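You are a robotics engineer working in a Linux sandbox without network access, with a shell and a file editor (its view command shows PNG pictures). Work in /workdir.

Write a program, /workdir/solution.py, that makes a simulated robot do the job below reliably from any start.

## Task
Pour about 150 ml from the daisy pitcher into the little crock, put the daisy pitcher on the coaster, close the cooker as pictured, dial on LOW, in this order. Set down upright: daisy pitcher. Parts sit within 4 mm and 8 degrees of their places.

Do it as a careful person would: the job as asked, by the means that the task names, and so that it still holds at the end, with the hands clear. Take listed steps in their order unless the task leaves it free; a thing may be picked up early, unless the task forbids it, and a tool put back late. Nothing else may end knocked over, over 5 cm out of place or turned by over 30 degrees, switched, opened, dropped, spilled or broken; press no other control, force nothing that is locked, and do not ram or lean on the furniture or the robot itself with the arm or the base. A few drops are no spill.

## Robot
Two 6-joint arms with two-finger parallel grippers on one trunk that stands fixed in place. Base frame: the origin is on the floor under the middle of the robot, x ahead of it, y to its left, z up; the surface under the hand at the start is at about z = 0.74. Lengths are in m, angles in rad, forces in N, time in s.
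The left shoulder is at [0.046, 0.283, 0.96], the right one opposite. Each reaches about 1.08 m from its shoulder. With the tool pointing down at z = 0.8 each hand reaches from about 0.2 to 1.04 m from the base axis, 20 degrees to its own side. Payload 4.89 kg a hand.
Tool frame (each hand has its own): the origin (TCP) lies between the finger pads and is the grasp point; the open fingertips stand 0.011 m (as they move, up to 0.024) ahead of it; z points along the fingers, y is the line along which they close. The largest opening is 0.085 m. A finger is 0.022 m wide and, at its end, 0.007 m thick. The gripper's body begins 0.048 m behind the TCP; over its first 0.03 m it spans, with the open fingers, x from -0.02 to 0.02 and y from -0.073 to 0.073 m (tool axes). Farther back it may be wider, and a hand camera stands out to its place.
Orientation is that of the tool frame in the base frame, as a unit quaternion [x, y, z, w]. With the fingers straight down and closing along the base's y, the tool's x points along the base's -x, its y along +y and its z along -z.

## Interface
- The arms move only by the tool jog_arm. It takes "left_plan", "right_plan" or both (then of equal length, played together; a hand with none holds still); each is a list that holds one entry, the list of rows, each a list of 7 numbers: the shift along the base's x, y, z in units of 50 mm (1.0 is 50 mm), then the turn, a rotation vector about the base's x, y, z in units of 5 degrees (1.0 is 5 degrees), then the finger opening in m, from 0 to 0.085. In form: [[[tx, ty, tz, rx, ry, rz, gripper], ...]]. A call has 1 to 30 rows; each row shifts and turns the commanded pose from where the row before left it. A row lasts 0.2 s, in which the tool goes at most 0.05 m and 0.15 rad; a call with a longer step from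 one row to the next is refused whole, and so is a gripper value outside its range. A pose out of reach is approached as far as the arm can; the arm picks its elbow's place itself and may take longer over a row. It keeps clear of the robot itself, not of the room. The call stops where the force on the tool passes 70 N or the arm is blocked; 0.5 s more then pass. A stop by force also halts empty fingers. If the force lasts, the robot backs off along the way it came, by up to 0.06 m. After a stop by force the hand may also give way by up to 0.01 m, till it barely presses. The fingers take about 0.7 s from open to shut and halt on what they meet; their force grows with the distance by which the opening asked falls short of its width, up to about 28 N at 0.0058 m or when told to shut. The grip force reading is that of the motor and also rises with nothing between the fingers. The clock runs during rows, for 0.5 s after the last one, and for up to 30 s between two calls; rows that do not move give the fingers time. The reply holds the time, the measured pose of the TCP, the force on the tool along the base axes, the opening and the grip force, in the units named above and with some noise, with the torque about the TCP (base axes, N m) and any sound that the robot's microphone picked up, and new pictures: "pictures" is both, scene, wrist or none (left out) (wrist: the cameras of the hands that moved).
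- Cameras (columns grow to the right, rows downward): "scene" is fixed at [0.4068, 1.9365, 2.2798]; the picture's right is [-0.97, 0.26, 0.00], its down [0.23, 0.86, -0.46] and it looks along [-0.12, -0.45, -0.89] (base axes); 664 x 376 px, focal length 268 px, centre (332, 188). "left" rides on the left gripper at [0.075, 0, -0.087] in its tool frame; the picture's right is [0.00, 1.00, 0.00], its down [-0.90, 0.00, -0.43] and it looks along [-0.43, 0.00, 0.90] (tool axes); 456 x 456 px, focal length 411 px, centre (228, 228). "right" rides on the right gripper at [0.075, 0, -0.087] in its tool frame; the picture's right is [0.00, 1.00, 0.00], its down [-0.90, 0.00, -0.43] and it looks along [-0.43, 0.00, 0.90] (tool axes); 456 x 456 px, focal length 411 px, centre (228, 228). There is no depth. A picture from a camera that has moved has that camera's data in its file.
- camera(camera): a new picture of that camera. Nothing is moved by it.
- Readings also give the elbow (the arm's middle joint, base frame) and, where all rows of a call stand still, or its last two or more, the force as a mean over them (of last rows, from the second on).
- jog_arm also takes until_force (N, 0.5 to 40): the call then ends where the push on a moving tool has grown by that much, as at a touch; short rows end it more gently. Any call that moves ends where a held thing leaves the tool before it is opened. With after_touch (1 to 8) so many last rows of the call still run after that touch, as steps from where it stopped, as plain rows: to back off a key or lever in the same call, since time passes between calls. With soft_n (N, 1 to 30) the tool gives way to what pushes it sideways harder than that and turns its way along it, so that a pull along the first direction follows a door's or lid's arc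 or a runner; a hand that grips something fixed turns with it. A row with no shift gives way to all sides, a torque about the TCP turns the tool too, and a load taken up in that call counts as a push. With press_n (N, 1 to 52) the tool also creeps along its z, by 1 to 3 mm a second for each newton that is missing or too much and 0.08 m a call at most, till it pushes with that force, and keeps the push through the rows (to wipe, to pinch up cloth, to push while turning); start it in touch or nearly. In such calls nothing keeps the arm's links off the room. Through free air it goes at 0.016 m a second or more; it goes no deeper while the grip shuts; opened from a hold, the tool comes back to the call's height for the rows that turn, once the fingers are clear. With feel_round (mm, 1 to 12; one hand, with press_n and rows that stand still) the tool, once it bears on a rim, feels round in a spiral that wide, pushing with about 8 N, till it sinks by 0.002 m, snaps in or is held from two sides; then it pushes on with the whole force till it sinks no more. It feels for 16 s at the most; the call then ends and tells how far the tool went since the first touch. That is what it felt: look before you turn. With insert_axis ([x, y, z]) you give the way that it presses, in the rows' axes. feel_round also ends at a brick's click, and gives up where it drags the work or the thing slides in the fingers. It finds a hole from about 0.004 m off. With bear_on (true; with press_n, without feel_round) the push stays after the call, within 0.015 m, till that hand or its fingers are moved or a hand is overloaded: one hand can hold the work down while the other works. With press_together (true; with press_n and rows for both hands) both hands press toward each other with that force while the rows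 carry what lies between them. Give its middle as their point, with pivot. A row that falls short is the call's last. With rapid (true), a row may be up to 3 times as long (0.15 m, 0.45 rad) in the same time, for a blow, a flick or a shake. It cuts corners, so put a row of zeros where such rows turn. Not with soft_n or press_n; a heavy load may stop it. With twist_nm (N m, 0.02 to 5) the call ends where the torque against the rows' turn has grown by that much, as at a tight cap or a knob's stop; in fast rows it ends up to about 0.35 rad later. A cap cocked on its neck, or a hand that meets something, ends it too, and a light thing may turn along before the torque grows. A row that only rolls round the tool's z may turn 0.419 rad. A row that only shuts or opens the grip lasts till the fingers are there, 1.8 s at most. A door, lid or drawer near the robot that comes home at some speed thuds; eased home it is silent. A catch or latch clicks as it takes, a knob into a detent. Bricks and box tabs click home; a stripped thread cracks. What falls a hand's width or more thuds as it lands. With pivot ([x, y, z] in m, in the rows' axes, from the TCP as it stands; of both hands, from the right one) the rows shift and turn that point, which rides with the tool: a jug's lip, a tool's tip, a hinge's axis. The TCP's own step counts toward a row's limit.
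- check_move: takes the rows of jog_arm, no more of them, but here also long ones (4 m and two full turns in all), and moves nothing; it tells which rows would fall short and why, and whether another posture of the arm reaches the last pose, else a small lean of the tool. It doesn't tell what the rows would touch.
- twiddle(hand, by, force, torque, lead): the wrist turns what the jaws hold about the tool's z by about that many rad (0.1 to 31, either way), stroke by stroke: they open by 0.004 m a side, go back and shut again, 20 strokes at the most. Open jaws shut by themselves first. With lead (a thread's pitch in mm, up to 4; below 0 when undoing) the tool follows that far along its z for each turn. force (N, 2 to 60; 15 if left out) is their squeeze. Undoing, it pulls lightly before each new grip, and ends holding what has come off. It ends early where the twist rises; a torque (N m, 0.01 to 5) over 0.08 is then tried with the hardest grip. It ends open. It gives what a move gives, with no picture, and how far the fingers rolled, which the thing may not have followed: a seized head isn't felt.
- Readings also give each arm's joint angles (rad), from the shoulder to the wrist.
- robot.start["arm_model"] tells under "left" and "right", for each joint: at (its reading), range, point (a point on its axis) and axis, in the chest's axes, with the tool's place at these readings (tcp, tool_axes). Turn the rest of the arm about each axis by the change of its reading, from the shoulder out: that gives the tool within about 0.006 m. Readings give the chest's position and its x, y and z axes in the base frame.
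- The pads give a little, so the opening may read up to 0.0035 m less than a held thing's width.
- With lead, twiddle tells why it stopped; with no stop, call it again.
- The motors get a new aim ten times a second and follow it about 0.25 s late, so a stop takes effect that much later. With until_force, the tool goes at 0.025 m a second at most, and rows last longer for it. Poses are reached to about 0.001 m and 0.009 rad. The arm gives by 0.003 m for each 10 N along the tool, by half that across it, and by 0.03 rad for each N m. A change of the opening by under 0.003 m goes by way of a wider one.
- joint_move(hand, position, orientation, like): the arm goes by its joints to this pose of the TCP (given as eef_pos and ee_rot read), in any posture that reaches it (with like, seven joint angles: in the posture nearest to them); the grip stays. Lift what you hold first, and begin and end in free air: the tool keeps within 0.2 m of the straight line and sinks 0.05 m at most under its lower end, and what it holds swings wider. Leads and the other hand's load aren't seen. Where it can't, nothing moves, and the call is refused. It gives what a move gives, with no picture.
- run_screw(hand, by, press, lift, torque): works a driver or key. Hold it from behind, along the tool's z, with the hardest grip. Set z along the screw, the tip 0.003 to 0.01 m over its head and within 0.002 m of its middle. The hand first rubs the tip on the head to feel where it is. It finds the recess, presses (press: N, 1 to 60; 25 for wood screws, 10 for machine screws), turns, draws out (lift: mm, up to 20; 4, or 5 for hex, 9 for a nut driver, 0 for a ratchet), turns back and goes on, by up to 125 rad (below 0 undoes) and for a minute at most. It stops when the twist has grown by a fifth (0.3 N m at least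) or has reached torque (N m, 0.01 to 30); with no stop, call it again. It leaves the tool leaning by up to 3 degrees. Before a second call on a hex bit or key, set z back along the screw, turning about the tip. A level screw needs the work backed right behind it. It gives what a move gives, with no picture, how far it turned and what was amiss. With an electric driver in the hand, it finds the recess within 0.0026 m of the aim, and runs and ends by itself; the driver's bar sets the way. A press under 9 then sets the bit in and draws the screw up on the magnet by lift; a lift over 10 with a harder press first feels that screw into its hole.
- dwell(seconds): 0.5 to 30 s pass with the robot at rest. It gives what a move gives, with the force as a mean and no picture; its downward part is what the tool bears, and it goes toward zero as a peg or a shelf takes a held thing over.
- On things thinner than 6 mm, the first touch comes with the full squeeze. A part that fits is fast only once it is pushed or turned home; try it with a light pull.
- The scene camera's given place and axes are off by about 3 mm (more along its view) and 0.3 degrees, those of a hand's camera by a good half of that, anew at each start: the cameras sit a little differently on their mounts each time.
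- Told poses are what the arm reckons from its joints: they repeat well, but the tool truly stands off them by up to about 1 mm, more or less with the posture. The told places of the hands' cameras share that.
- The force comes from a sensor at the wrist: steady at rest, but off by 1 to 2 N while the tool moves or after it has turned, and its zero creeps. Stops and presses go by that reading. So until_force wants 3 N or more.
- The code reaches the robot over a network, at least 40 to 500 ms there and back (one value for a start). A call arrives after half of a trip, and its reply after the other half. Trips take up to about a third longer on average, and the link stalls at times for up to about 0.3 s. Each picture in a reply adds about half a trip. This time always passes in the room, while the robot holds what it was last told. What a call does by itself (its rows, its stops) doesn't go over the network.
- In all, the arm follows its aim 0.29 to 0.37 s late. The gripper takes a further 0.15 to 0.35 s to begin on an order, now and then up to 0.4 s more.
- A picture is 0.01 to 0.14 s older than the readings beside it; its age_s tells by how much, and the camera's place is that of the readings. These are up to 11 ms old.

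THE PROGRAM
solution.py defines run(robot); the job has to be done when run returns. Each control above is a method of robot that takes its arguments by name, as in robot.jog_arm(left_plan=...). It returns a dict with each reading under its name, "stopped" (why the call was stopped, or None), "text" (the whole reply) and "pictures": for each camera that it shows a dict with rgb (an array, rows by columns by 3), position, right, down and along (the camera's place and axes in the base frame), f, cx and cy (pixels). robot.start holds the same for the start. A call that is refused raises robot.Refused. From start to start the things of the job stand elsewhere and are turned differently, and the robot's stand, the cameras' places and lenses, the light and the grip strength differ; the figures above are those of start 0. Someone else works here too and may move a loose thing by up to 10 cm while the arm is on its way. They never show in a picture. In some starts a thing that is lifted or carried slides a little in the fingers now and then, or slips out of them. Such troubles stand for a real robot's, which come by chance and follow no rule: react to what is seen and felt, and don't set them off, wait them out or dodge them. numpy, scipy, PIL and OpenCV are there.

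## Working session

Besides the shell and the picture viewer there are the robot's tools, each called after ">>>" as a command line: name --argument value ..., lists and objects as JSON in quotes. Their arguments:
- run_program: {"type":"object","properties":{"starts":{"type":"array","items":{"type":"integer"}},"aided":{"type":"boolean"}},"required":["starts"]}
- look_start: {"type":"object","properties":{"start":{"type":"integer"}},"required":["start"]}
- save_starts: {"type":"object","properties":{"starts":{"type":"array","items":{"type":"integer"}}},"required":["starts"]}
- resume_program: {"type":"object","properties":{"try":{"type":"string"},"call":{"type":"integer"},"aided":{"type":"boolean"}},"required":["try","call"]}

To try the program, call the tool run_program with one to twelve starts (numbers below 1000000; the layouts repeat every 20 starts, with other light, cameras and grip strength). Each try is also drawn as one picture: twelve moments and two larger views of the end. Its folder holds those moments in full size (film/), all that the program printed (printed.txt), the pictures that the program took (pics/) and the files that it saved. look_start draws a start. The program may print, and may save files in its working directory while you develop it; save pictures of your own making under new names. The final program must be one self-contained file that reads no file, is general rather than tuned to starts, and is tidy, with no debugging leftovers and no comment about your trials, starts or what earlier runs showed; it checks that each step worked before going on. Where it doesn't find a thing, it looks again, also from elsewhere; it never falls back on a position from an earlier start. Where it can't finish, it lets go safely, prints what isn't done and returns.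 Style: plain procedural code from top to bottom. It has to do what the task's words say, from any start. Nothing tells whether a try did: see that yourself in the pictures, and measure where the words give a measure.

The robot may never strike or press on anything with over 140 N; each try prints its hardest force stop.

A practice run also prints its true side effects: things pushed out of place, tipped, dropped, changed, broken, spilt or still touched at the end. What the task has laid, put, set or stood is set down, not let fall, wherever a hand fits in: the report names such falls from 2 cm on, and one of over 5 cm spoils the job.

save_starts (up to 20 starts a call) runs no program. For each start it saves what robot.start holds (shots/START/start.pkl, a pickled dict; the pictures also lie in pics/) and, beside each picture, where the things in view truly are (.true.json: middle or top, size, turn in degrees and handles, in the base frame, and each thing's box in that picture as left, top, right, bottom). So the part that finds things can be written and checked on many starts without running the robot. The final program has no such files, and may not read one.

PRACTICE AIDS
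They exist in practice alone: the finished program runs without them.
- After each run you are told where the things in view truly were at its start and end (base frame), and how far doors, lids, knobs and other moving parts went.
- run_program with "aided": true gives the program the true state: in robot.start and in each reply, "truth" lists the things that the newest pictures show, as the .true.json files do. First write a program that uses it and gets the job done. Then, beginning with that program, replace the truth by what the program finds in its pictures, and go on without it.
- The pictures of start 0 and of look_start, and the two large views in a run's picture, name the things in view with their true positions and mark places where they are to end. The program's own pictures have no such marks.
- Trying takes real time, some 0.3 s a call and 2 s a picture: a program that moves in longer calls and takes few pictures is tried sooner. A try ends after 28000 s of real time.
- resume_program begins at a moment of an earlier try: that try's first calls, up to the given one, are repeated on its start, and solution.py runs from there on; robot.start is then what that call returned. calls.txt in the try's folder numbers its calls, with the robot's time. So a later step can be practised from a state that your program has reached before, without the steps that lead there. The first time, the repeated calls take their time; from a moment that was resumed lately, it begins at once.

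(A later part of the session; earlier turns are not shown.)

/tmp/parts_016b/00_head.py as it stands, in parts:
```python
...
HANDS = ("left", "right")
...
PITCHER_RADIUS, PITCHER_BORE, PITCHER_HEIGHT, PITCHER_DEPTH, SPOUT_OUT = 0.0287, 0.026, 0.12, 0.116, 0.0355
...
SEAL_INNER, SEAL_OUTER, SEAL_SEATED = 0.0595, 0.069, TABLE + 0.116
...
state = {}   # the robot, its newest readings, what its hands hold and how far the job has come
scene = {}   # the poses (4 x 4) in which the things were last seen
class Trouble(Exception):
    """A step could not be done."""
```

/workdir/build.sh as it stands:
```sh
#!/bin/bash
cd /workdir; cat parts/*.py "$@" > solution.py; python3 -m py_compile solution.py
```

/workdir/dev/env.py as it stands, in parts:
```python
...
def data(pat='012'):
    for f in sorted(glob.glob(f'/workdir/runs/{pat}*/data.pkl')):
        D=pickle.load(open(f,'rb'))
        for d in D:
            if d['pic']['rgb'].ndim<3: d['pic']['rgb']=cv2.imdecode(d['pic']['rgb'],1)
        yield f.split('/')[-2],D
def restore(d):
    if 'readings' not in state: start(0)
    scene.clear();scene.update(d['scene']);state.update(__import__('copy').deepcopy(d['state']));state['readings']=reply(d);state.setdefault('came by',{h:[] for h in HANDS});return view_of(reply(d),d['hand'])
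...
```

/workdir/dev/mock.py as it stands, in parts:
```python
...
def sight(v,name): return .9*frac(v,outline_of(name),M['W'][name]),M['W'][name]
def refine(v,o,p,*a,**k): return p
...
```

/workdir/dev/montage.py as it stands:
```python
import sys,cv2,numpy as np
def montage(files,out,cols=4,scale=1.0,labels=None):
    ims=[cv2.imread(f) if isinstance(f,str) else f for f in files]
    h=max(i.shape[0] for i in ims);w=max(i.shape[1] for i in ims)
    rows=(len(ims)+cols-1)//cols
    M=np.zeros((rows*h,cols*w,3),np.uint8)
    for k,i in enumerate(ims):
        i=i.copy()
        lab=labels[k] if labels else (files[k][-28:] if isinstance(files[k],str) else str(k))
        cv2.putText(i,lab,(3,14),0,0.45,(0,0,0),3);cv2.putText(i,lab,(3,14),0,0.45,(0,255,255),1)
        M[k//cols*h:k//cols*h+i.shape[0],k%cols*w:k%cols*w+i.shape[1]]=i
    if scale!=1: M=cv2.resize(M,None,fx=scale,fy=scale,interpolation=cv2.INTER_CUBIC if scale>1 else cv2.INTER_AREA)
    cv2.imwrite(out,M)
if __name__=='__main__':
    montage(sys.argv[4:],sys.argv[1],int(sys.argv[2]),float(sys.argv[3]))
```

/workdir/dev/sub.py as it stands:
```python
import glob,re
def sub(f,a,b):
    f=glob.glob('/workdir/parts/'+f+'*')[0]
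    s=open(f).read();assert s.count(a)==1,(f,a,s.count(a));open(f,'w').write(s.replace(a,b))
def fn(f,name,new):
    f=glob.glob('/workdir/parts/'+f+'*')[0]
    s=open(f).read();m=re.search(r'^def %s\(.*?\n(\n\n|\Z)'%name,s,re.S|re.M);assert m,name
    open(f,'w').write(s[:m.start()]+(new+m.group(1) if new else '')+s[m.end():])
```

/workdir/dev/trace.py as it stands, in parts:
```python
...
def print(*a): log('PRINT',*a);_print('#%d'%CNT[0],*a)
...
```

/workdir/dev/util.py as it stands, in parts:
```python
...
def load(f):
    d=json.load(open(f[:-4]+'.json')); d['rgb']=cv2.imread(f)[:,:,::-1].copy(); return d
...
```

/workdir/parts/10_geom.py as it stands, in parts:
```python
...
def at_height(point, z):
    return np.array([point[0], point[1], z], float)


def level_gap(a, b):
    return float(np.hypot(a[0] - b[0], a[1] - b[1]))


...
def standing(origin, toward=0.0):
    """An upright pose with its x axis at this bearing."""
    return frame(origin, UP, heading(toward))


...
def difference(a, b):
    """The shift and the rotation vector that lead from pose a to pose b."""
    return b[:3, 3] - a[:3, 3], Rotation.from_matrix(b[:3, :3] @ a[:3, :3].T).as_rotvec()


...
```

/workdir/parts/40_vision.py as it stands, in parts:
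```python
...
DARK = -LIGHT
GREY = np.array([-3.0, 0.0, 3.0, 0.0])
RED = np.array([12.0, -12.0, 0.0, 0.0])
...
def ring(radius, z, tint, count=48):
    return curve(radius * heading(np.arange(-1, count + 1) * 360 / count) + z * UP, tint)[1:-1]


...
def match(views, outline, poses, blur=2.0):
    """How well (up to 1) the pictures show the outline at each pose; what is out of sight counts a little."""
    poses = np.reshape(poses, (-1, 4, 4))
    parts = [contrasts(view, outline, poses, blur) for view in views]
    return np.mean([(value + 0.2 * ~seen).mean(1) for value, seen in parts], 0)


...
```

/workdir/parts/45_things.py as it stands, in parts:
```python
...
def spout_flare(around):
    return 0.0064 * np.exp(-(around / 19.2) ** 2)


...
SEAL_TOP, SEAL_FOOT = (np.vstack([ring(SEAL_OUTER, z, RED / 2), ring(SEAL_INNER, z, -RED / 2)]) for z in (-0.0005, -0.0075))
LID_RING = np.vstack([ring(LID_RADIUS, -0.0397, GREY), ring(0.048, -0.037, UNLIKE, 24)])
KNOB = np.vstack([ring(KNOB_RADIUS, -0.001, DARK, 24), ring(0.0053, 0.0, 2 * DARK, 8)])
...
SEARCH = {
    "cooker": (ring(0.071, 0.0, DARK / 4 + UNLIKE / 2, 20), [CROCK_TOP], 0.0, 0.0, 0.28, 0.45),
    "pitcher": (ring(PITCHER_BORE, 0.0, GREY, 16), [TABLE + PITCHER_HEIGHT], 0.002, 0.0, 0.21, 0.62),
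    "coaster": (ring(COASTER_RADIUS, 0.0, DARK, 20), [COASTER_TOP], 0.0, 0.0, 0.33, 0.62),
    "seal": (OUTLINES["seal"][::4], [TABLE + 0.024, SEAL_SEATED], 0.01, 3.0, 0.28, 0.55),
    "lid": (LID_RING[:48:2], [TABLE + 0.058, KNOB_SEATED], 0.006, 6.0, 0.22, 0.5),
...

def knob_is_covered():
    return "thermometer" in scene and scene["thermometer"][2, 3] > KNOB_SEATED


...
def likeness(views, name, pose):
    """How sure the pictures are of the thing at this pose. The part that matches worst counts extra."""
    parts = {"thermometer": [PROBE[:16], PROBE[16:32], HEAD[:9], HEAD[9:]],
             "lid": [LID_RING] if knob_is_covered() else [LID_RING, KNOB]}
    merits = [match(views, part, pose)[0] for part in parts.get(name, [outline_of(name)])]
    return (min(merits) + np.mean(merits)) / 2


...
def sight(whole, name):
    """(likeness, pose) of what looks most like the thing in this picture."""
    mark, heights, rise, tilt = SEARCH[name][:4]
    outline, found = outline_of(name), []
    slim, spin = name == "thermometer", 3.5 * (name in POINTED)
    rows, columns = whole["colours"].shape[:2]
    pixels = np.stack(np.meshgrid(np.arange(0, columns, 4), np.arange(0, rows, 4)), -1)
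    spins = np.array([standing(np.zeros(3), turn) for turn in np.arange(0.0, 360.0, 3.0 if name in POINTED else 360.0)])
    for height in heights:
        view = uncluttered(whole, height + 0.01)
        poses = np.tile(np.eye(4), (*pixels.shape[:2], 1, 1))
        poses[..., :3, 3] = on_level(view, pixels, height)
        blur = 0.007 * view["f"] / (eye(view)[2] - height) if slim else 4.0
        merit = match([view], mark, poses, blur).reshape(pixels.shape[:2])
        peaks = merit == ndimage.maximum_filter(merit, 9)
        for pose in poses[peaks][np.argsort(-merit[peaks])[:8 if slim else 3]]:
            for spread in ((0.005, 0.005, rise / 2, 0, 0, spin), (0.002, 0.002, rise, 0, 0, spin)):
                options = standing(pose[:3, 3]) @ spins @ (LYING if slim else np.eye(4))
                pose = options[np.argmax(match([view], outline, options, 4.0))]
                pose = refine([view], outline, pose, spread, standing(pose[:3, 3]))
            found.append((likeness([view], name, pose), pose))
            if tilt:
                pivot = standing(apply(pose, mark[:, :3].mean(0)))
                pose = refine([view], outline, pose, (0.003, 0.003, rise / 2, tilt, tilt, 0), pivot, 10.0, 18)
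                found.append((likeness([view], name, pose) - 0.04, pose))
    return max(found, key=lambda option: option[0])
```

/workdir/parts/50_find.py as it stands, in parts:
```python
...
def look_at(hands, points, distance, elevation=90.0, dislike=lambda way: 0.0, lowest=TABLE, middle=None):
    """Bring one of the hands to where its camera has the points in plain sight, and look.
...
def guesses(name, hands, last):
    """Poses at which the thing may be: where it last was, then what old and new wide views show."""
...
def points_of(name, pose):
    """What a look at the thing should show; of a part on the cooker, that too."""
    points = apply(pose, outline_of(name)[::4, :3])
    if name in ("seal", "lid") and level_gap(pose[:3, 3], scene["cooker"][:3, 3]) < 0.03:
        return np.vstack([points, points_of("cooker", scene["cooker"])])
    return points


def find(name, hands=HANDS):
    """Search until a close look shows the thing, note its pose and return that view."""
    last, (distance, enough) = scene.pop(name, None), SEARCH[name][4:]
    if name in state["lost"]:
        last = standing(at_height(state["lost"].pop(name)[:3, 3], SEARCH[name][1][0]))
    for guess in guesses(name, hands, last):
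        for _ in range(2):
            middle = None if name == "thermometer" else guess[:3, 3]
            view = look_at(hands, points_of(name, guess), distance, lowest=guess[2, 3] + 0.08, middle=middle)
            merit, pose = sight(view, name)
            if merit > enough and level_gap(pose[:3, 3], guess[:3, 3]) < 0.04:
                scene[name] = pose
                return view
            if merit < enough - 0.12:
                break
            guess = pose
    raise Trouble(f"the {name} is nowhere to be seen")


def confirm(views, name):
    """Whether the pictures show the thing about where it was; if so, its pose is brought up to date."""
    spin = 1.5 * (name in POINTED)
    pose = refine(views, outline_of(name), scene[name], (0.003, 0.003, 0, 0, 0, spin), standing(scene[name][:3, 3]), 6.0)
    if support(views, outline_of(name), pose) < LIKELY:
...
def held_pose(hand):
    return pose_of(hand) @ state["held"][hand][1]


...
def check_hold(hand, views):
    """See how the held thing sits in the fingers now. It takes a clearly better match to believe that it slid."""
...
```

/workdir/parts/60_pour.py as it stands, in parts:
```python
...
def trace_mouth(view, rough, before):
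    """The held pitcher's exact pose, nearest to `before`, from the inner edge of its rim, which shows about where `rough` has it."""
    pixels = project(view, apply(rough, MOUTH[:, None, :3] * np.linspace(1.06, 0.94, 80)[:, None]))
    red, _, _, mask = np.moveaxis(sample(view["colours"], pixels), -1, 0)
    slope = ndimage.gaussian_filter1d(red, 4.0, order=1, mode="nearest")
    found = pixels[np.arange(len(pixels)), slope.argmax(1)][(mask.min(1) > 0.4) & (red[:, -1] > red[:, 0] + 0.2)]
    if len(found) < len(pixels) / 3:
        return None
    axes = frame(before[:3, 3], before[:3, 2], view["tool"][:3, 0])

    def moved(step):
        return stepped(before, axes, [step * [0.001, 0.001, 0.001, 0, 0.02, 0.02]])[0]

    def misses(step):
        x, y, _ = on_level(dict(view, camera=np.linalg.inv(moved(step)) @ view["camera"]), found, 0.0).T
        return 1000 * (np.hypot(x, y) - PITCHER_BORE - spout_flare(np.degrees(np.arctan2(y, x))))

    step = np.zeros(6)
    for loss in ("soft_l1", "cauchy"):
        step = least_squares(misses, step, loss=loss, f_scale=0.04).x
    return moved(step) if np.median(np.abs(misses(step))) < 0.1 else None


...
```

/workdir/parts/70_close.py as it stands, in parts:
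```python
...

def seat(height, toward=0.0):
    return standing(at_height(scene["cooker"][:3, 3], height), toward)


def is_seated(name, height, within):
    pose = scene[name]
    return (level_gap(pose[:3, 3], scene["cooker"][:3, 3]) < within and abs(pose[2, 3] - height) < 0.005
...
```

View /workdir/view/a.png

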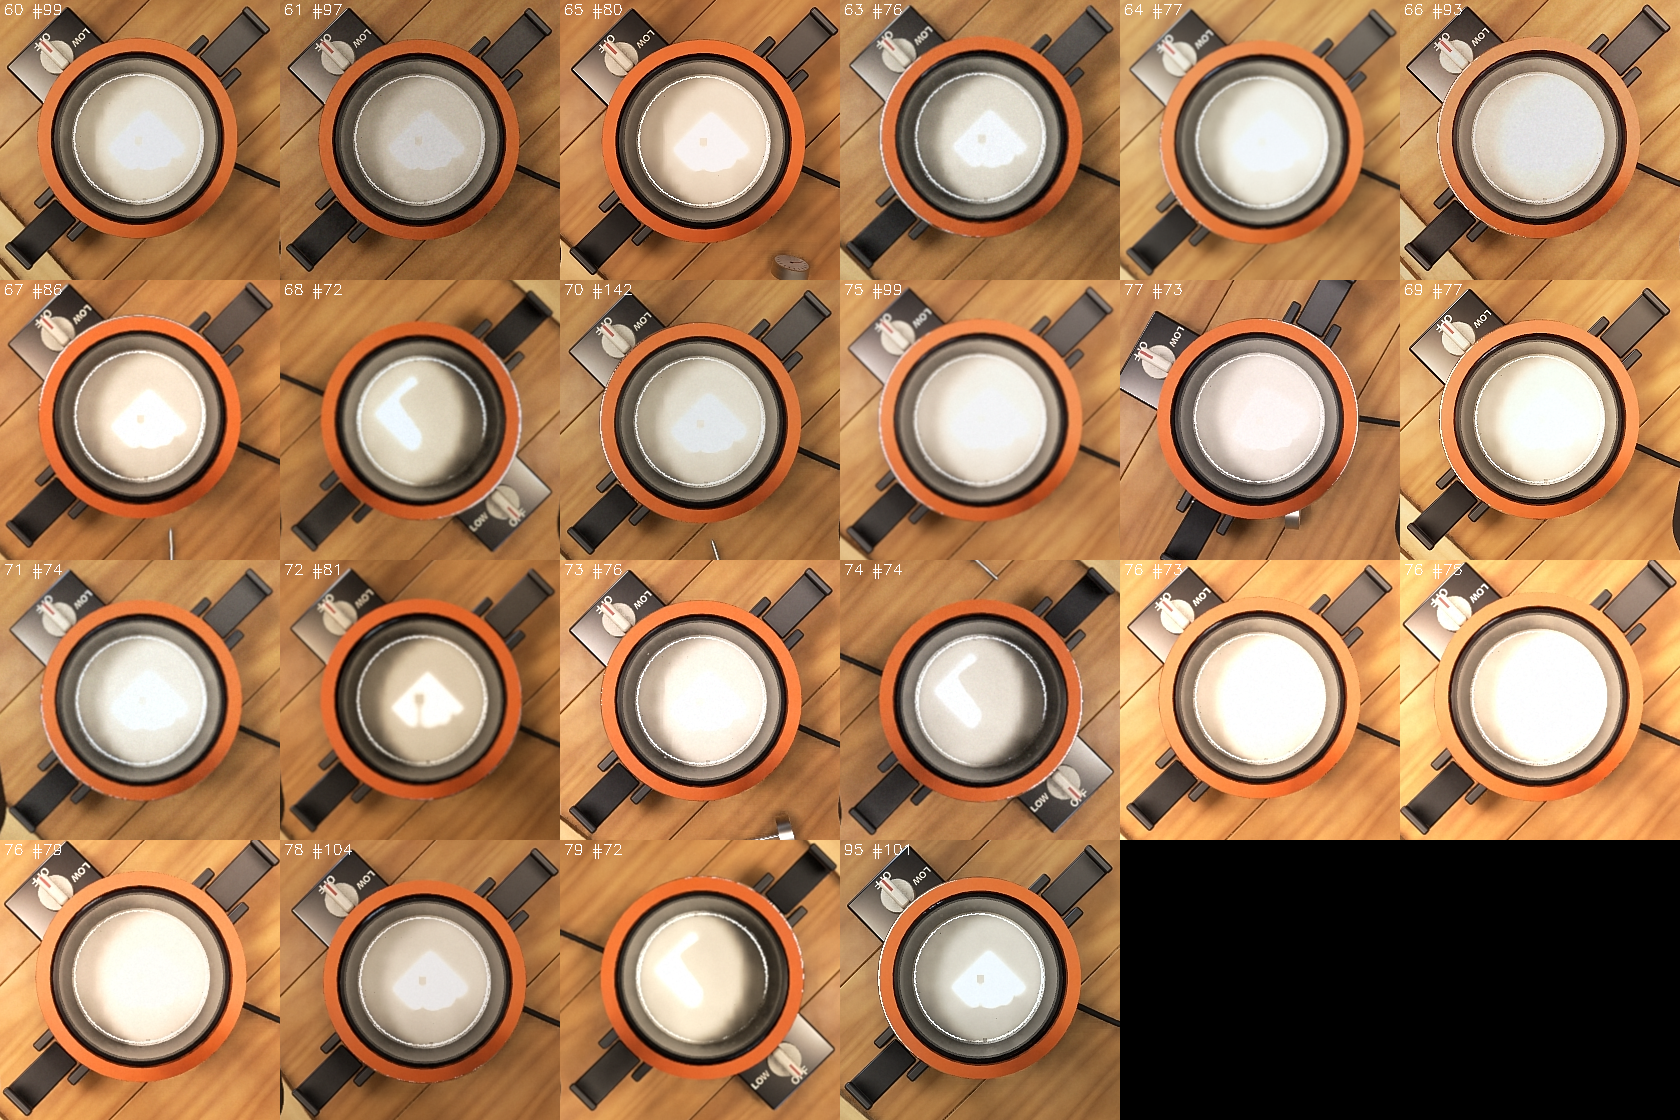

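```bash
cd /workdir && export OMP_NUM_THREADS=1 OPENBLAS_NUM_THREADS=1 && cat > dev/t1.py <<'EOF'
exec(open('/workdir/dev/env.py').read())
S=pickle.load(open('/workdir/view/seals.pkl','rb'))
IN=ring(SEAL_INNER,-0.0005,-RED/2)
IN2=ring(SEAL_INNER,-0.0005,DARK/2)
for n,d in S:
    v=restore(d)
    m,p=sight(v,'seal')
    s='%s #%d %.2f out %.2f in %.2f'%(n[9:],d['n'],m,match([v],SEAL_TOP[:48],p)[0],match([v],SEAL_TOP[48:],p)[0])
    if d['state']['covered']:
        s+=' %s'%np.round(1000*(p-seat(SEAL_SEATED))[:3,3],1)
        for o in (IN,IN2):
            q=refine([v],o,seat(SEAL_SEATED),(.002,.002,.004,0,0,0))
            s+=' | %.2f %s'%(match([v],o,q)[0],np.round(1000*(q-seat(SEAL_SEATED))[:3,3],1))
        print(s)
    elif m<.75: print('   table',s)
EOF
python3 dev/t1.py
```

```text
60 #99 0.84 out 0.85 in 0.84 [ 0.3  0.1 -0.6] | 0.85 [ 0.3  0.  -2.8] | 0.93 [0.2 0.2 3. ]
61 #97 0.88 out 0.89 in 0.87 [ 0.1 -0.2 -0.9] | 0.87 [ 0.1 -0.3 -2.5] | 0.93 [ 0.1 -0.1  2. ]
65 #80 0.86 out 0.88 in 0.85 [-0.2 -0.5 -1. ] | 0.85 [-0.1 -0.5 -1.7] | 0.93 [-0.2 -0.4  2.7]
63 #76 0.90 out 0.91 in 0.88 [ 1.5  0.5 -0.4] | 0.88 [ 1.3  0.5 -2. ] | 0.91 [1.2 0.5 1.9]
64 #77 0.80 out 0.80 in 0.80 [ 0.8  0.1 -1.6] | 0.82 [ 0.5  0.  -4. ] | 0.90 [0.4 0.3 0.8]
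66 #93 0.61 out 0.55 in 0.67 [-0.  -0.7 -3.3] | 0.66 [ 0.1 -0.6 -3.6] | 0.91 [ 0.  -0.2  1.9]
67 #86 0.88 out 0.90 in 0.87 [-0.4 -0.5 -1.2] | 0.87 [-0.3 -0.4 -3.1] | 0.92 [-0.6 -0.1  1.3]
68 #72 0.88 out 0.90 in 0.87 [ 1.7  0.5 -1.7] | 0.87 [ 1.5  0.5 -3.8] | 0.91 [1.4 0.5 0.8]
70 #142 0.86 out 0.87 in 0.86 [ 1.3 -0.3 -1.5] | 0.86 [ 1.2 -0.3 -2.6] | 0.93 [ 1.1 -0.1  2.1]
75 #99 0.78 out 0.78 in 0.78 [ 2.  -0.6 -1.2] | 0.80 [ 1.7 -0.7 -3.2] | 0.90 [ 1.8 -0.3  2. ]
77 #73 0.88 out 0.91 in 0.86 [ 0.1 -0.  -2.2] | 0.86 [ 0.1  0.  -3. ] | 0.92 [0.1 0.2 1.7]
69 #77 0.68 out 0.65 in 0.71 [ 0.9 -0.  -2.8] | 0.71 [ 0.9  0.1 -3.2] | 0.91 [0.9 0.4 2.4]
71 #74 0.86 out 0.86 in 0.85 [ 0.6  0.7 -0.1] | 0.86 [ 0.3  0.4 -2.9] | 0.91 [0.3 0.6 2.1]
72 #81 0.88 out 0.90 in 0.87 [-0.  -1.4 -1.5] | 0.89 [-0.1 -0.9 -7.2] | 0.91 [-0.1 -1.1 -0.3]
73 #76 0.83 out 0.83 in 0.83 [ 0.8  0.  -1.5] | 0.84 [ 0.8 -0.1 -3.1] | 0.92 [0.6 0.1 2.2]
74 #74 0.89 out 0.90 in 0.88 [ 0.3 -0.5 -0.3] | 0.88 [ 0.2 -0.4 -2.4] | 0.92 [ 0.  -0.5  2.5]
76 #73 0.46 out 0.23 in 0.69 [ 0.5 -1.9 -8.5] | 0.72 [ 0.1  0.2 -4.7] | 0.91 [0.  0.3 1.5]
76 #75 0.43 out 0.11 in 0.75 [ 0.2 -0.  -4.5] | 0.75 [ 0.2  0.2 -4.8] | 0.91 [0.2 0.4 1.5]
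76 #79 0.58 out 0.44 in 0.73 [-0.1 -0.  -3.1] | 0.76 [-0.   0.2 -4.5] | 0.91 [0.  0.4 1.5]
78 #104 0.87 out 0.88 in 0.87 [-0.3  0.2 -1. ] | 0.87 [-0.2 -0.  -3. ] | 0.92 [-0.4  0.3  2. ]
79 #72 0.89 out 0.90 in 0.87 [ 0.7  0.4 -1.4] | 0.88 [ 0.5  0.3 -3.5] | 0.91 [0.5 0.3 1.3]
95 #101 0.90 out 0.92 in 0.88 [ 1.4 -0.4 -1.4] | 0.87 [ 1.3 -0.4 -2.2] | 0.93 [ 1.1 -0.2  1.4]
```

```bash
cd /workdir && export OMP_NUM_THREADS=1 OPENBLAS_NUM_THREADS=1 && python3 - <<'EOF'
import sys;sys.path.insert(0,'dev')
from sub import *
sub('45','''                found.append((likeness([view], name, pose) - 0.04, pose))
    return max''','''                found.append((likeness([view], name, pose) - 0.04, pose))
    if name == "seal":   # in the lamp's glare, only its edge against the crock's dark collar may show
        pose = refine([whole], COLLAR, seat(SEAL_SEATED), (0.003, 0.003, 0, 0, 0, 0))
        found.append((match([whole], SEAL_TOP[48:], pose)[0] - 0.04, pose))
    return max''')
sub('45','''LID_RING = np.vstack''','''COLLAR = ring(SEAL_INNER, -0.0005, (DARK - RED) / 2)
LID_RING = np.vstack''')
sub('45','''def knob_is_covered():''','''def seat(height, toward=0.0):
    """An upright pose over the middle of the crock."""
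    return standing(at_height(scene["cooker"][:3, 3], height), toward)


def knob_is_covered():''')
fn('70','seat','')
sub('60','''        step = least_squares(misses, step, loss=loss, f_scale=0.04).x''',
'''        step = least_squares(lambda step: np.append(misses(step), 0.02 * step[[3, 5]]), step, loss=loss, f_scale=0.04).x''')
fn('50','find','''def find(name, hands=HANDS):
    """Search until a close look shows the thing, note its pose and return that view."""
    last = before = scene.pop(name, None)
    distance, enough = SEARCH[name][4:]
    if name in state["lost"]:
        last = standing(at_height(state["lost"].pop(name)[:3, 3], SEARCH[name][1][0]))
    try:
        for guess in guesses(name, hands, last):
            for elevation in (90.0, 90.0, 66.0):
                middle = None if name == "thermometer" else guess[:3, 3]
                view = look_at(hands, points_of(name, guess), distance, elevation, lowest=guess[2, 3] + 0.08, middle=middle)
                merit, pose = sight(view, name)
                if merit > enough and level_gap(pose[:3, 3], guess[:3, 3]) < 0.04:
                    scene[name] = pose
                    return view
                if merit < enough - 0.12:
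                    break
                guess = pose
    finally:
        if before is not None:
            scene.setdefault(name, before)
    raise Trouble(f"the {name} is nowhere to be seen")
''')
EOF
cat > dev/t1.py <<'EOF'
exec(open('/workdir/dev/env.py').read())
S=pickle.load(open('/workdir/view/seals.pkl','rb'))
for n,d in S:
    if not d['state']['covered']: continue
    v=restore(d)
    m,p=sight(v,'seal')
    print('%s #%d %.2f %s'%(n[9:],d['n'],m,np.round(1000*(p-seat(SEAL_SEATED))[:3,3],1)),end='; ')
print()
# bare crock: must not look like a seal
for pat in ('016','017'):
  for n,D in data(pat):
    best=[]
    for d in D:
        if d['state'].get('covered',True) or 'cooker' not in d['scene']: continue
        v=restore(d)
        pose = refine([v], COLLAR, seat(SEAL_SEATED), (0.003, 0.003, 0, 0, 0, 0))
        best.append((round(float(match([v], SEAL_TOP[48:], pose)[0]-.04),2),d['n']))
    print(n[9:],max(best),end='; ')
print()
for n,D in data('017'):
    for d in D:
        if 'inspect_pitcher' in d['label']:
            v=restore(d);h=d['hand'];b=held_pose(h);check_hold(h,[v]);r=trace_mouth(v,held_pose(h),b)
            if r is None: print(n[9:],d['n'],None);continue
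            rot=np.degrees(difference(b,r)[1]@b[:3,:3])
            if np.abs(rot).max()>1.5: print(n[9:],d['n'],rot.round(1))
EOF
python3 dev/t1.py
```

```text
60 #99 0.84 [ 0.3  0.1 -0.6]; 61 #97 0.88 [ 0.1 -0.2 -0.9]; 65 #80 0.86 [-0.2 -0.5 -1. ]; 63 #76 0.90 [ 1.5  0.5 -0.4]; 64 #77 0.80 [ 0.8  0.1 -1.6]; 66 #93 0.61 [-0.  -0.7 -3.3]; 67 #86 0.88 [-0.4 -0.5 -1.2]; 68 #72 0.88 [ 1.7  0.5 -1.7]; 70 #142 0.86 [ 1.3 -0.3 -1.5]; 75 #99 0.78 [ 2.  -0.6 -1.2]; 77 #73 0.88 [ 0.1 -0.  -2.2]; 69 #77 0.68 [ 0.9 -0.  -2.8]; 71 #74 0.86 [ 0.6  0.7 -0.1]; 72 #81 0.88 [-0.  -1.4 -1.5]; 73 #76 0.83 [ 0.8  0.  -1.5]; 74 #74 0.89 [ 0.3 -0.5 -0.3]; 76 #73 0.46 [ 0.5 -1.9 -8.5]; 76 #75 0.43 [ 0.2 -0.  -4.5]; 76 #79 0.58 [-0.1 -0.  -3.1]; 78 #104 0.87 [-0.3  0.2 -1. ]; 79 #72 0.89 [ 0.7  0.4 -1.4]; 95 #101 0.90 [ 1.4 -0.4 -1.4]; 
63 (0.26, 70); 64 (0.26, 71); 66 (0.24, 87); 67 (0.26, 78); 68 (0.26, 66); 70 (0.25, 134); 75 (0.29, 8); 77 (0.24, 67); 69 (0.25, 70); 71 (0.27, 68); 72 (0.25, 75); 73 (0.16, 61); 74 (0.26, 67); 76 (0.23, 44); 78 (0.27, 95); 79 (0.26, 66); 80 (0.16, 42); 95 (0.29, 6); 
71 49 [ 0.2 -0.7  2.9]
78 40 [  0.    1.4 -24.7]
```

```bash
cd /workdir && export OMP_NUM_THREADS=1 OPENBLAS_NUM_THREADS=1 && python3 - <<'EOF'
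import sys;sys.path.insert(0,'dev')
from sub import *
sub('45','match([whole], SEAL_TOP[48:], pose)[0] - 0.04','match([whole], SEAL_TOP[48:], pose, 4.0)[0]')
sub('60','''least_squares(lambda step: np.append(misses(step), 0.02 * step[[3, 5]]), step, loss=loss, f_scale=0.04).x''',
'''least_squares(misses, step, loss=loss, f_scale=0.04).x''')
sub('60','''        return 1000 * (np.hypot(x, y) - PITCHER_BORE - spout_flare(np.degrees(np.arctan2(y, x))))
''','''        outward = np.hypot(x, y) - PITCHER_BORE - spout_flare(np.degrees(np.arctan2(y, x)))
        return np.append(1000 * outward, 0.02 * step[5] ** 2)   # the spout, which shows the turn, may be out of sight
''')
EOF
sed -i 's/SEAL_TOP\[48:\], pose)\[0\]-.04/SEAL_TOP[48:], pose,4.)[0]/' dev/t1.py; python3 dev/t1.py
```

```text
60 #99 0.92 [0.2 0.2 0. ]; 61 #97 0.93 [-0.  -0.1  0. ]; 65 #80 0.93 [-0.3 -0.3  0. ]; 63 #76 0.94 [1.3 0.5 0. ]; 64 #77 0.90 [0.4 0.3 0. ]; 66 #93 0.66 [ 0.1 -0.2  0. ]; 67 #86 0.94 [-0.7 -0.2  0. ]; 68 #72 0.94 [1.4 0.5 0. ]; 70 #142 0.93 [ 1.1 -0.2  0. ]; 75 #99 0.89 [ 1.7 -0.4  0. ]; 77 #73 0.93 [0.  0.1 0. ]; 69 #77 0.80 [0.7 0.4 0. ]; 71 #74 0.93 [0.3 0.6 0. ]; 72 #81 0.95 [-0.1 -1.1  0. ]; 73 #76 0.91 [ 0.5 -0.   0. ]; 74 #74 0.94 [ 0.  -0.5  0. ]; 76 #73 0.58 [-0.   0.3  0. ]; 76 #75 0.49 [0.  0.2 0. ]; 76 #79 0.73 [-0.1  0.3  0. ]; 78 #104 0.94 [-0.4  0.3  0. ]; 79 #72 0.94 [0.5 0.3 0. ]; 95 #101 0.94 [ 1.1 -0.2  0. ]; 
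63 (0.33, 70); 64 (0.35, 71); 66 (0.33, 87); 67 (0.32, 78); 68 (0.33, 66); 70 (0.3, 134); 75 (0.38, 8); 77 (0.31, 67); 69 (0.34, 70); 71 (0.34, 68); 72 (0.32, 75); 73 (0.22, 69); 74 (0.33, 67); 76 (0.27, 7); 78 (0.33, 95); 79 (0.32, 66); 80 (0.2, 42); 95 (0.36, 6); 
71 49 [ 0.2 -0.7  2.9]
```

```bash
cd /workdir && export OMP_NUM_THREADS=1 OPENBLAS_NUM_THREADS=1 && python3 - <<'EOF'
import sys;sys.path.insert(0,'dev')
from sub import *
sub('45','match([whole], SEAL_TOP[48:], pose, 4.0)[0]','match([whole], COLLAR, pose)[0] - 0.15')
sub('45','COLLAR = ring(SEAL_INNER, -0.0005, (DARK - RED) / 2)','COLLAR = ring(SEAL_INNER, -0.0005, GREY + DARK / 2)')
EOF
sed -i 's/SEAL_TOP\[48:\], pose,4.)\[0\]/COLLAR, pose)[0]-.15/' dev/t1.py; python3 dev/t1.py; python3 dev/mock.py "range(20)"
```

```text
60 #99 0.84 [ 0.3  0.1 -0.6]; 61 #97 0.88 [ 0.1 -0.2 -0.9]; 65 #80 0.86 [-0.2 -0.5 -1. ]; 63 #76 0.90 [ 1.5  0.5 -0.4]; 64 #77 0.80 [ 0.8  0.1 -1.6]; 66 #93 0.78 [ 0.  -0.2  0. ]; 67 #86 0.88 [-0.4 -0.5 -1.2]; 68 #72 0.88 [ 1.7  0.5 -1.7]; 70 #142 0.86 [ 1.3 -0.3 -1.5]; 75 #99 0.80 [ 1.8 -0.4  0. ]; 77 #73 0.88 [ 0.1 -0.  -2.2]; 69 #77 0.79 [0.7 0.4 0. ]; 71 #74 0.86 [ 0.6  0.7 -0.1]; 72 #81 0.88 [-0.  -1.4 -1.5]; 73 #76 0.83 [ 0.8  0.  -1.5]; 74 #74 0.89 [ 0.3 -0.5 -0.3]; 76 #73 0.77 [0.  0.1 0. ]; 76 #75 0.77 [0.1 0.2 0. ]; 76 #79 0.78 [-0.   0.2  0. ]; 78 #104 0.87 [-0.3  0.2 -1. ]; 79 #72 0.89 [ 0.7  0.4 -1.4]; 95 #101 0.90 [ 1.4 -0.4 -1.4]; 
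63 (0.17, 8); 64 (0.17, 7); 66 (0.16, 6); 67 (0.17, 8); 68 (0.17, 6); 70 (0.17, 112); 75 (0.23, 8); 77 (0.17, 43); 69 (0.16, 70); 71 (0.15, 68); 72 (0.19, 8); 73 (0.16, 69); 74 (0.16, 67); 76 (0.16, 67); 78 (0.17, 6); 79 (0.17, 66); 80 (0.17, 6); 95 (0.24, 6); 
71 49 [ 0.2 -0.7  2.9]
== 1: 174 calls 42 pics 471s +7s pitc:l36 seal:r1 lid:r0 ther:r30
== 0: 190 calls 45 pics 509s +13s pitc:r10 pitc:l30 seal:r0 lid:l0 ther:r25
== 2: 179 calls 42 pics 470s +9s pitc:l30 seal:l0 lid:l0 ther:l25
== 3: 167 calls 42 pics 431s +8s pitc:l24 seal:r0 lid:r0 ther:r20
  seen [0.88 0.45] fit_lid>fit_part>lay_on_crock>check_hold
== 4: 165 calls 42 pics 425s +8s pitc:l30 seal:r0 lid:r0 ther:l30
  seen [0.88 0.48] fit_lid>fit_part>lay_on_crock>check_hold
== 5: 172 calls 42 pics 470s +10s pitc:l30 seal:r1 lid:r9 ther:r5
== 6: 212 calls 48 pics 561s +13s pitc:l0 pitc:l30 seal:r1 lid:l0 ther:r41 ther:r0
== 7: 171 calls 42 pics 449s +10s pitc:l24 seal:r0 lid:l0 ther:r30
== 8: 164 calls 42 pics 432s +8s pitc:l24 seal:r0 lid:r10 ther:l30
== 9: 173 calls 42 pics 456s +9s pitc:l30 seal:r0 lid:l0 ther:r30
== 11: 167 calls 42 pics 432s +7s pitc:l30 seal:r0 lid:r0 ther:r5
== 10: 199 calls 45 pics 545s +12s pitc:l20 pitc:r36 seal:r1 lid:r0 ther:r25
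== 13: 170 calls 42 pics 449s +7s pitc:l24 seal:r0 lid:r0 ther:r30
== 12: 181 calls 42 pics 491s +9s pitc:l30 seal:r0 lid:r0 ther:r15
== 14: 167 calls 42 pics 448s +10s pitc:l30 seal:r0 lid:l9 ther:r20
== 15: 219 calls 45 pics 581s +10s pitc:r50 pitc:l30 seal:r1 lid:r0 ther:r10
  seen [0.88 0.44] fit_lid>fit_part>lay_on_crock>check_hold
== 16: 165 calls 42 pics 427s +7s pitc:l30 seal:r0 lid:r0 ther:r30
== 17: 184 calls 45 pics 451s +9s pitc:l30 seal:r0 lid:r0 ther:r41 ther:r10
== 18: 189 calls 45 pics 502s +10s pitc:l0 pitc:r30 seal:r0 lid:r0 ther:r20
== 19: 168 calls 42 pics 445s +9s pitc:l30 seal:r0 lid:r0 ther:r30
```

```bash
cd /workdir && ./build.sh dev/trace.py
```

```text
(no output)
```

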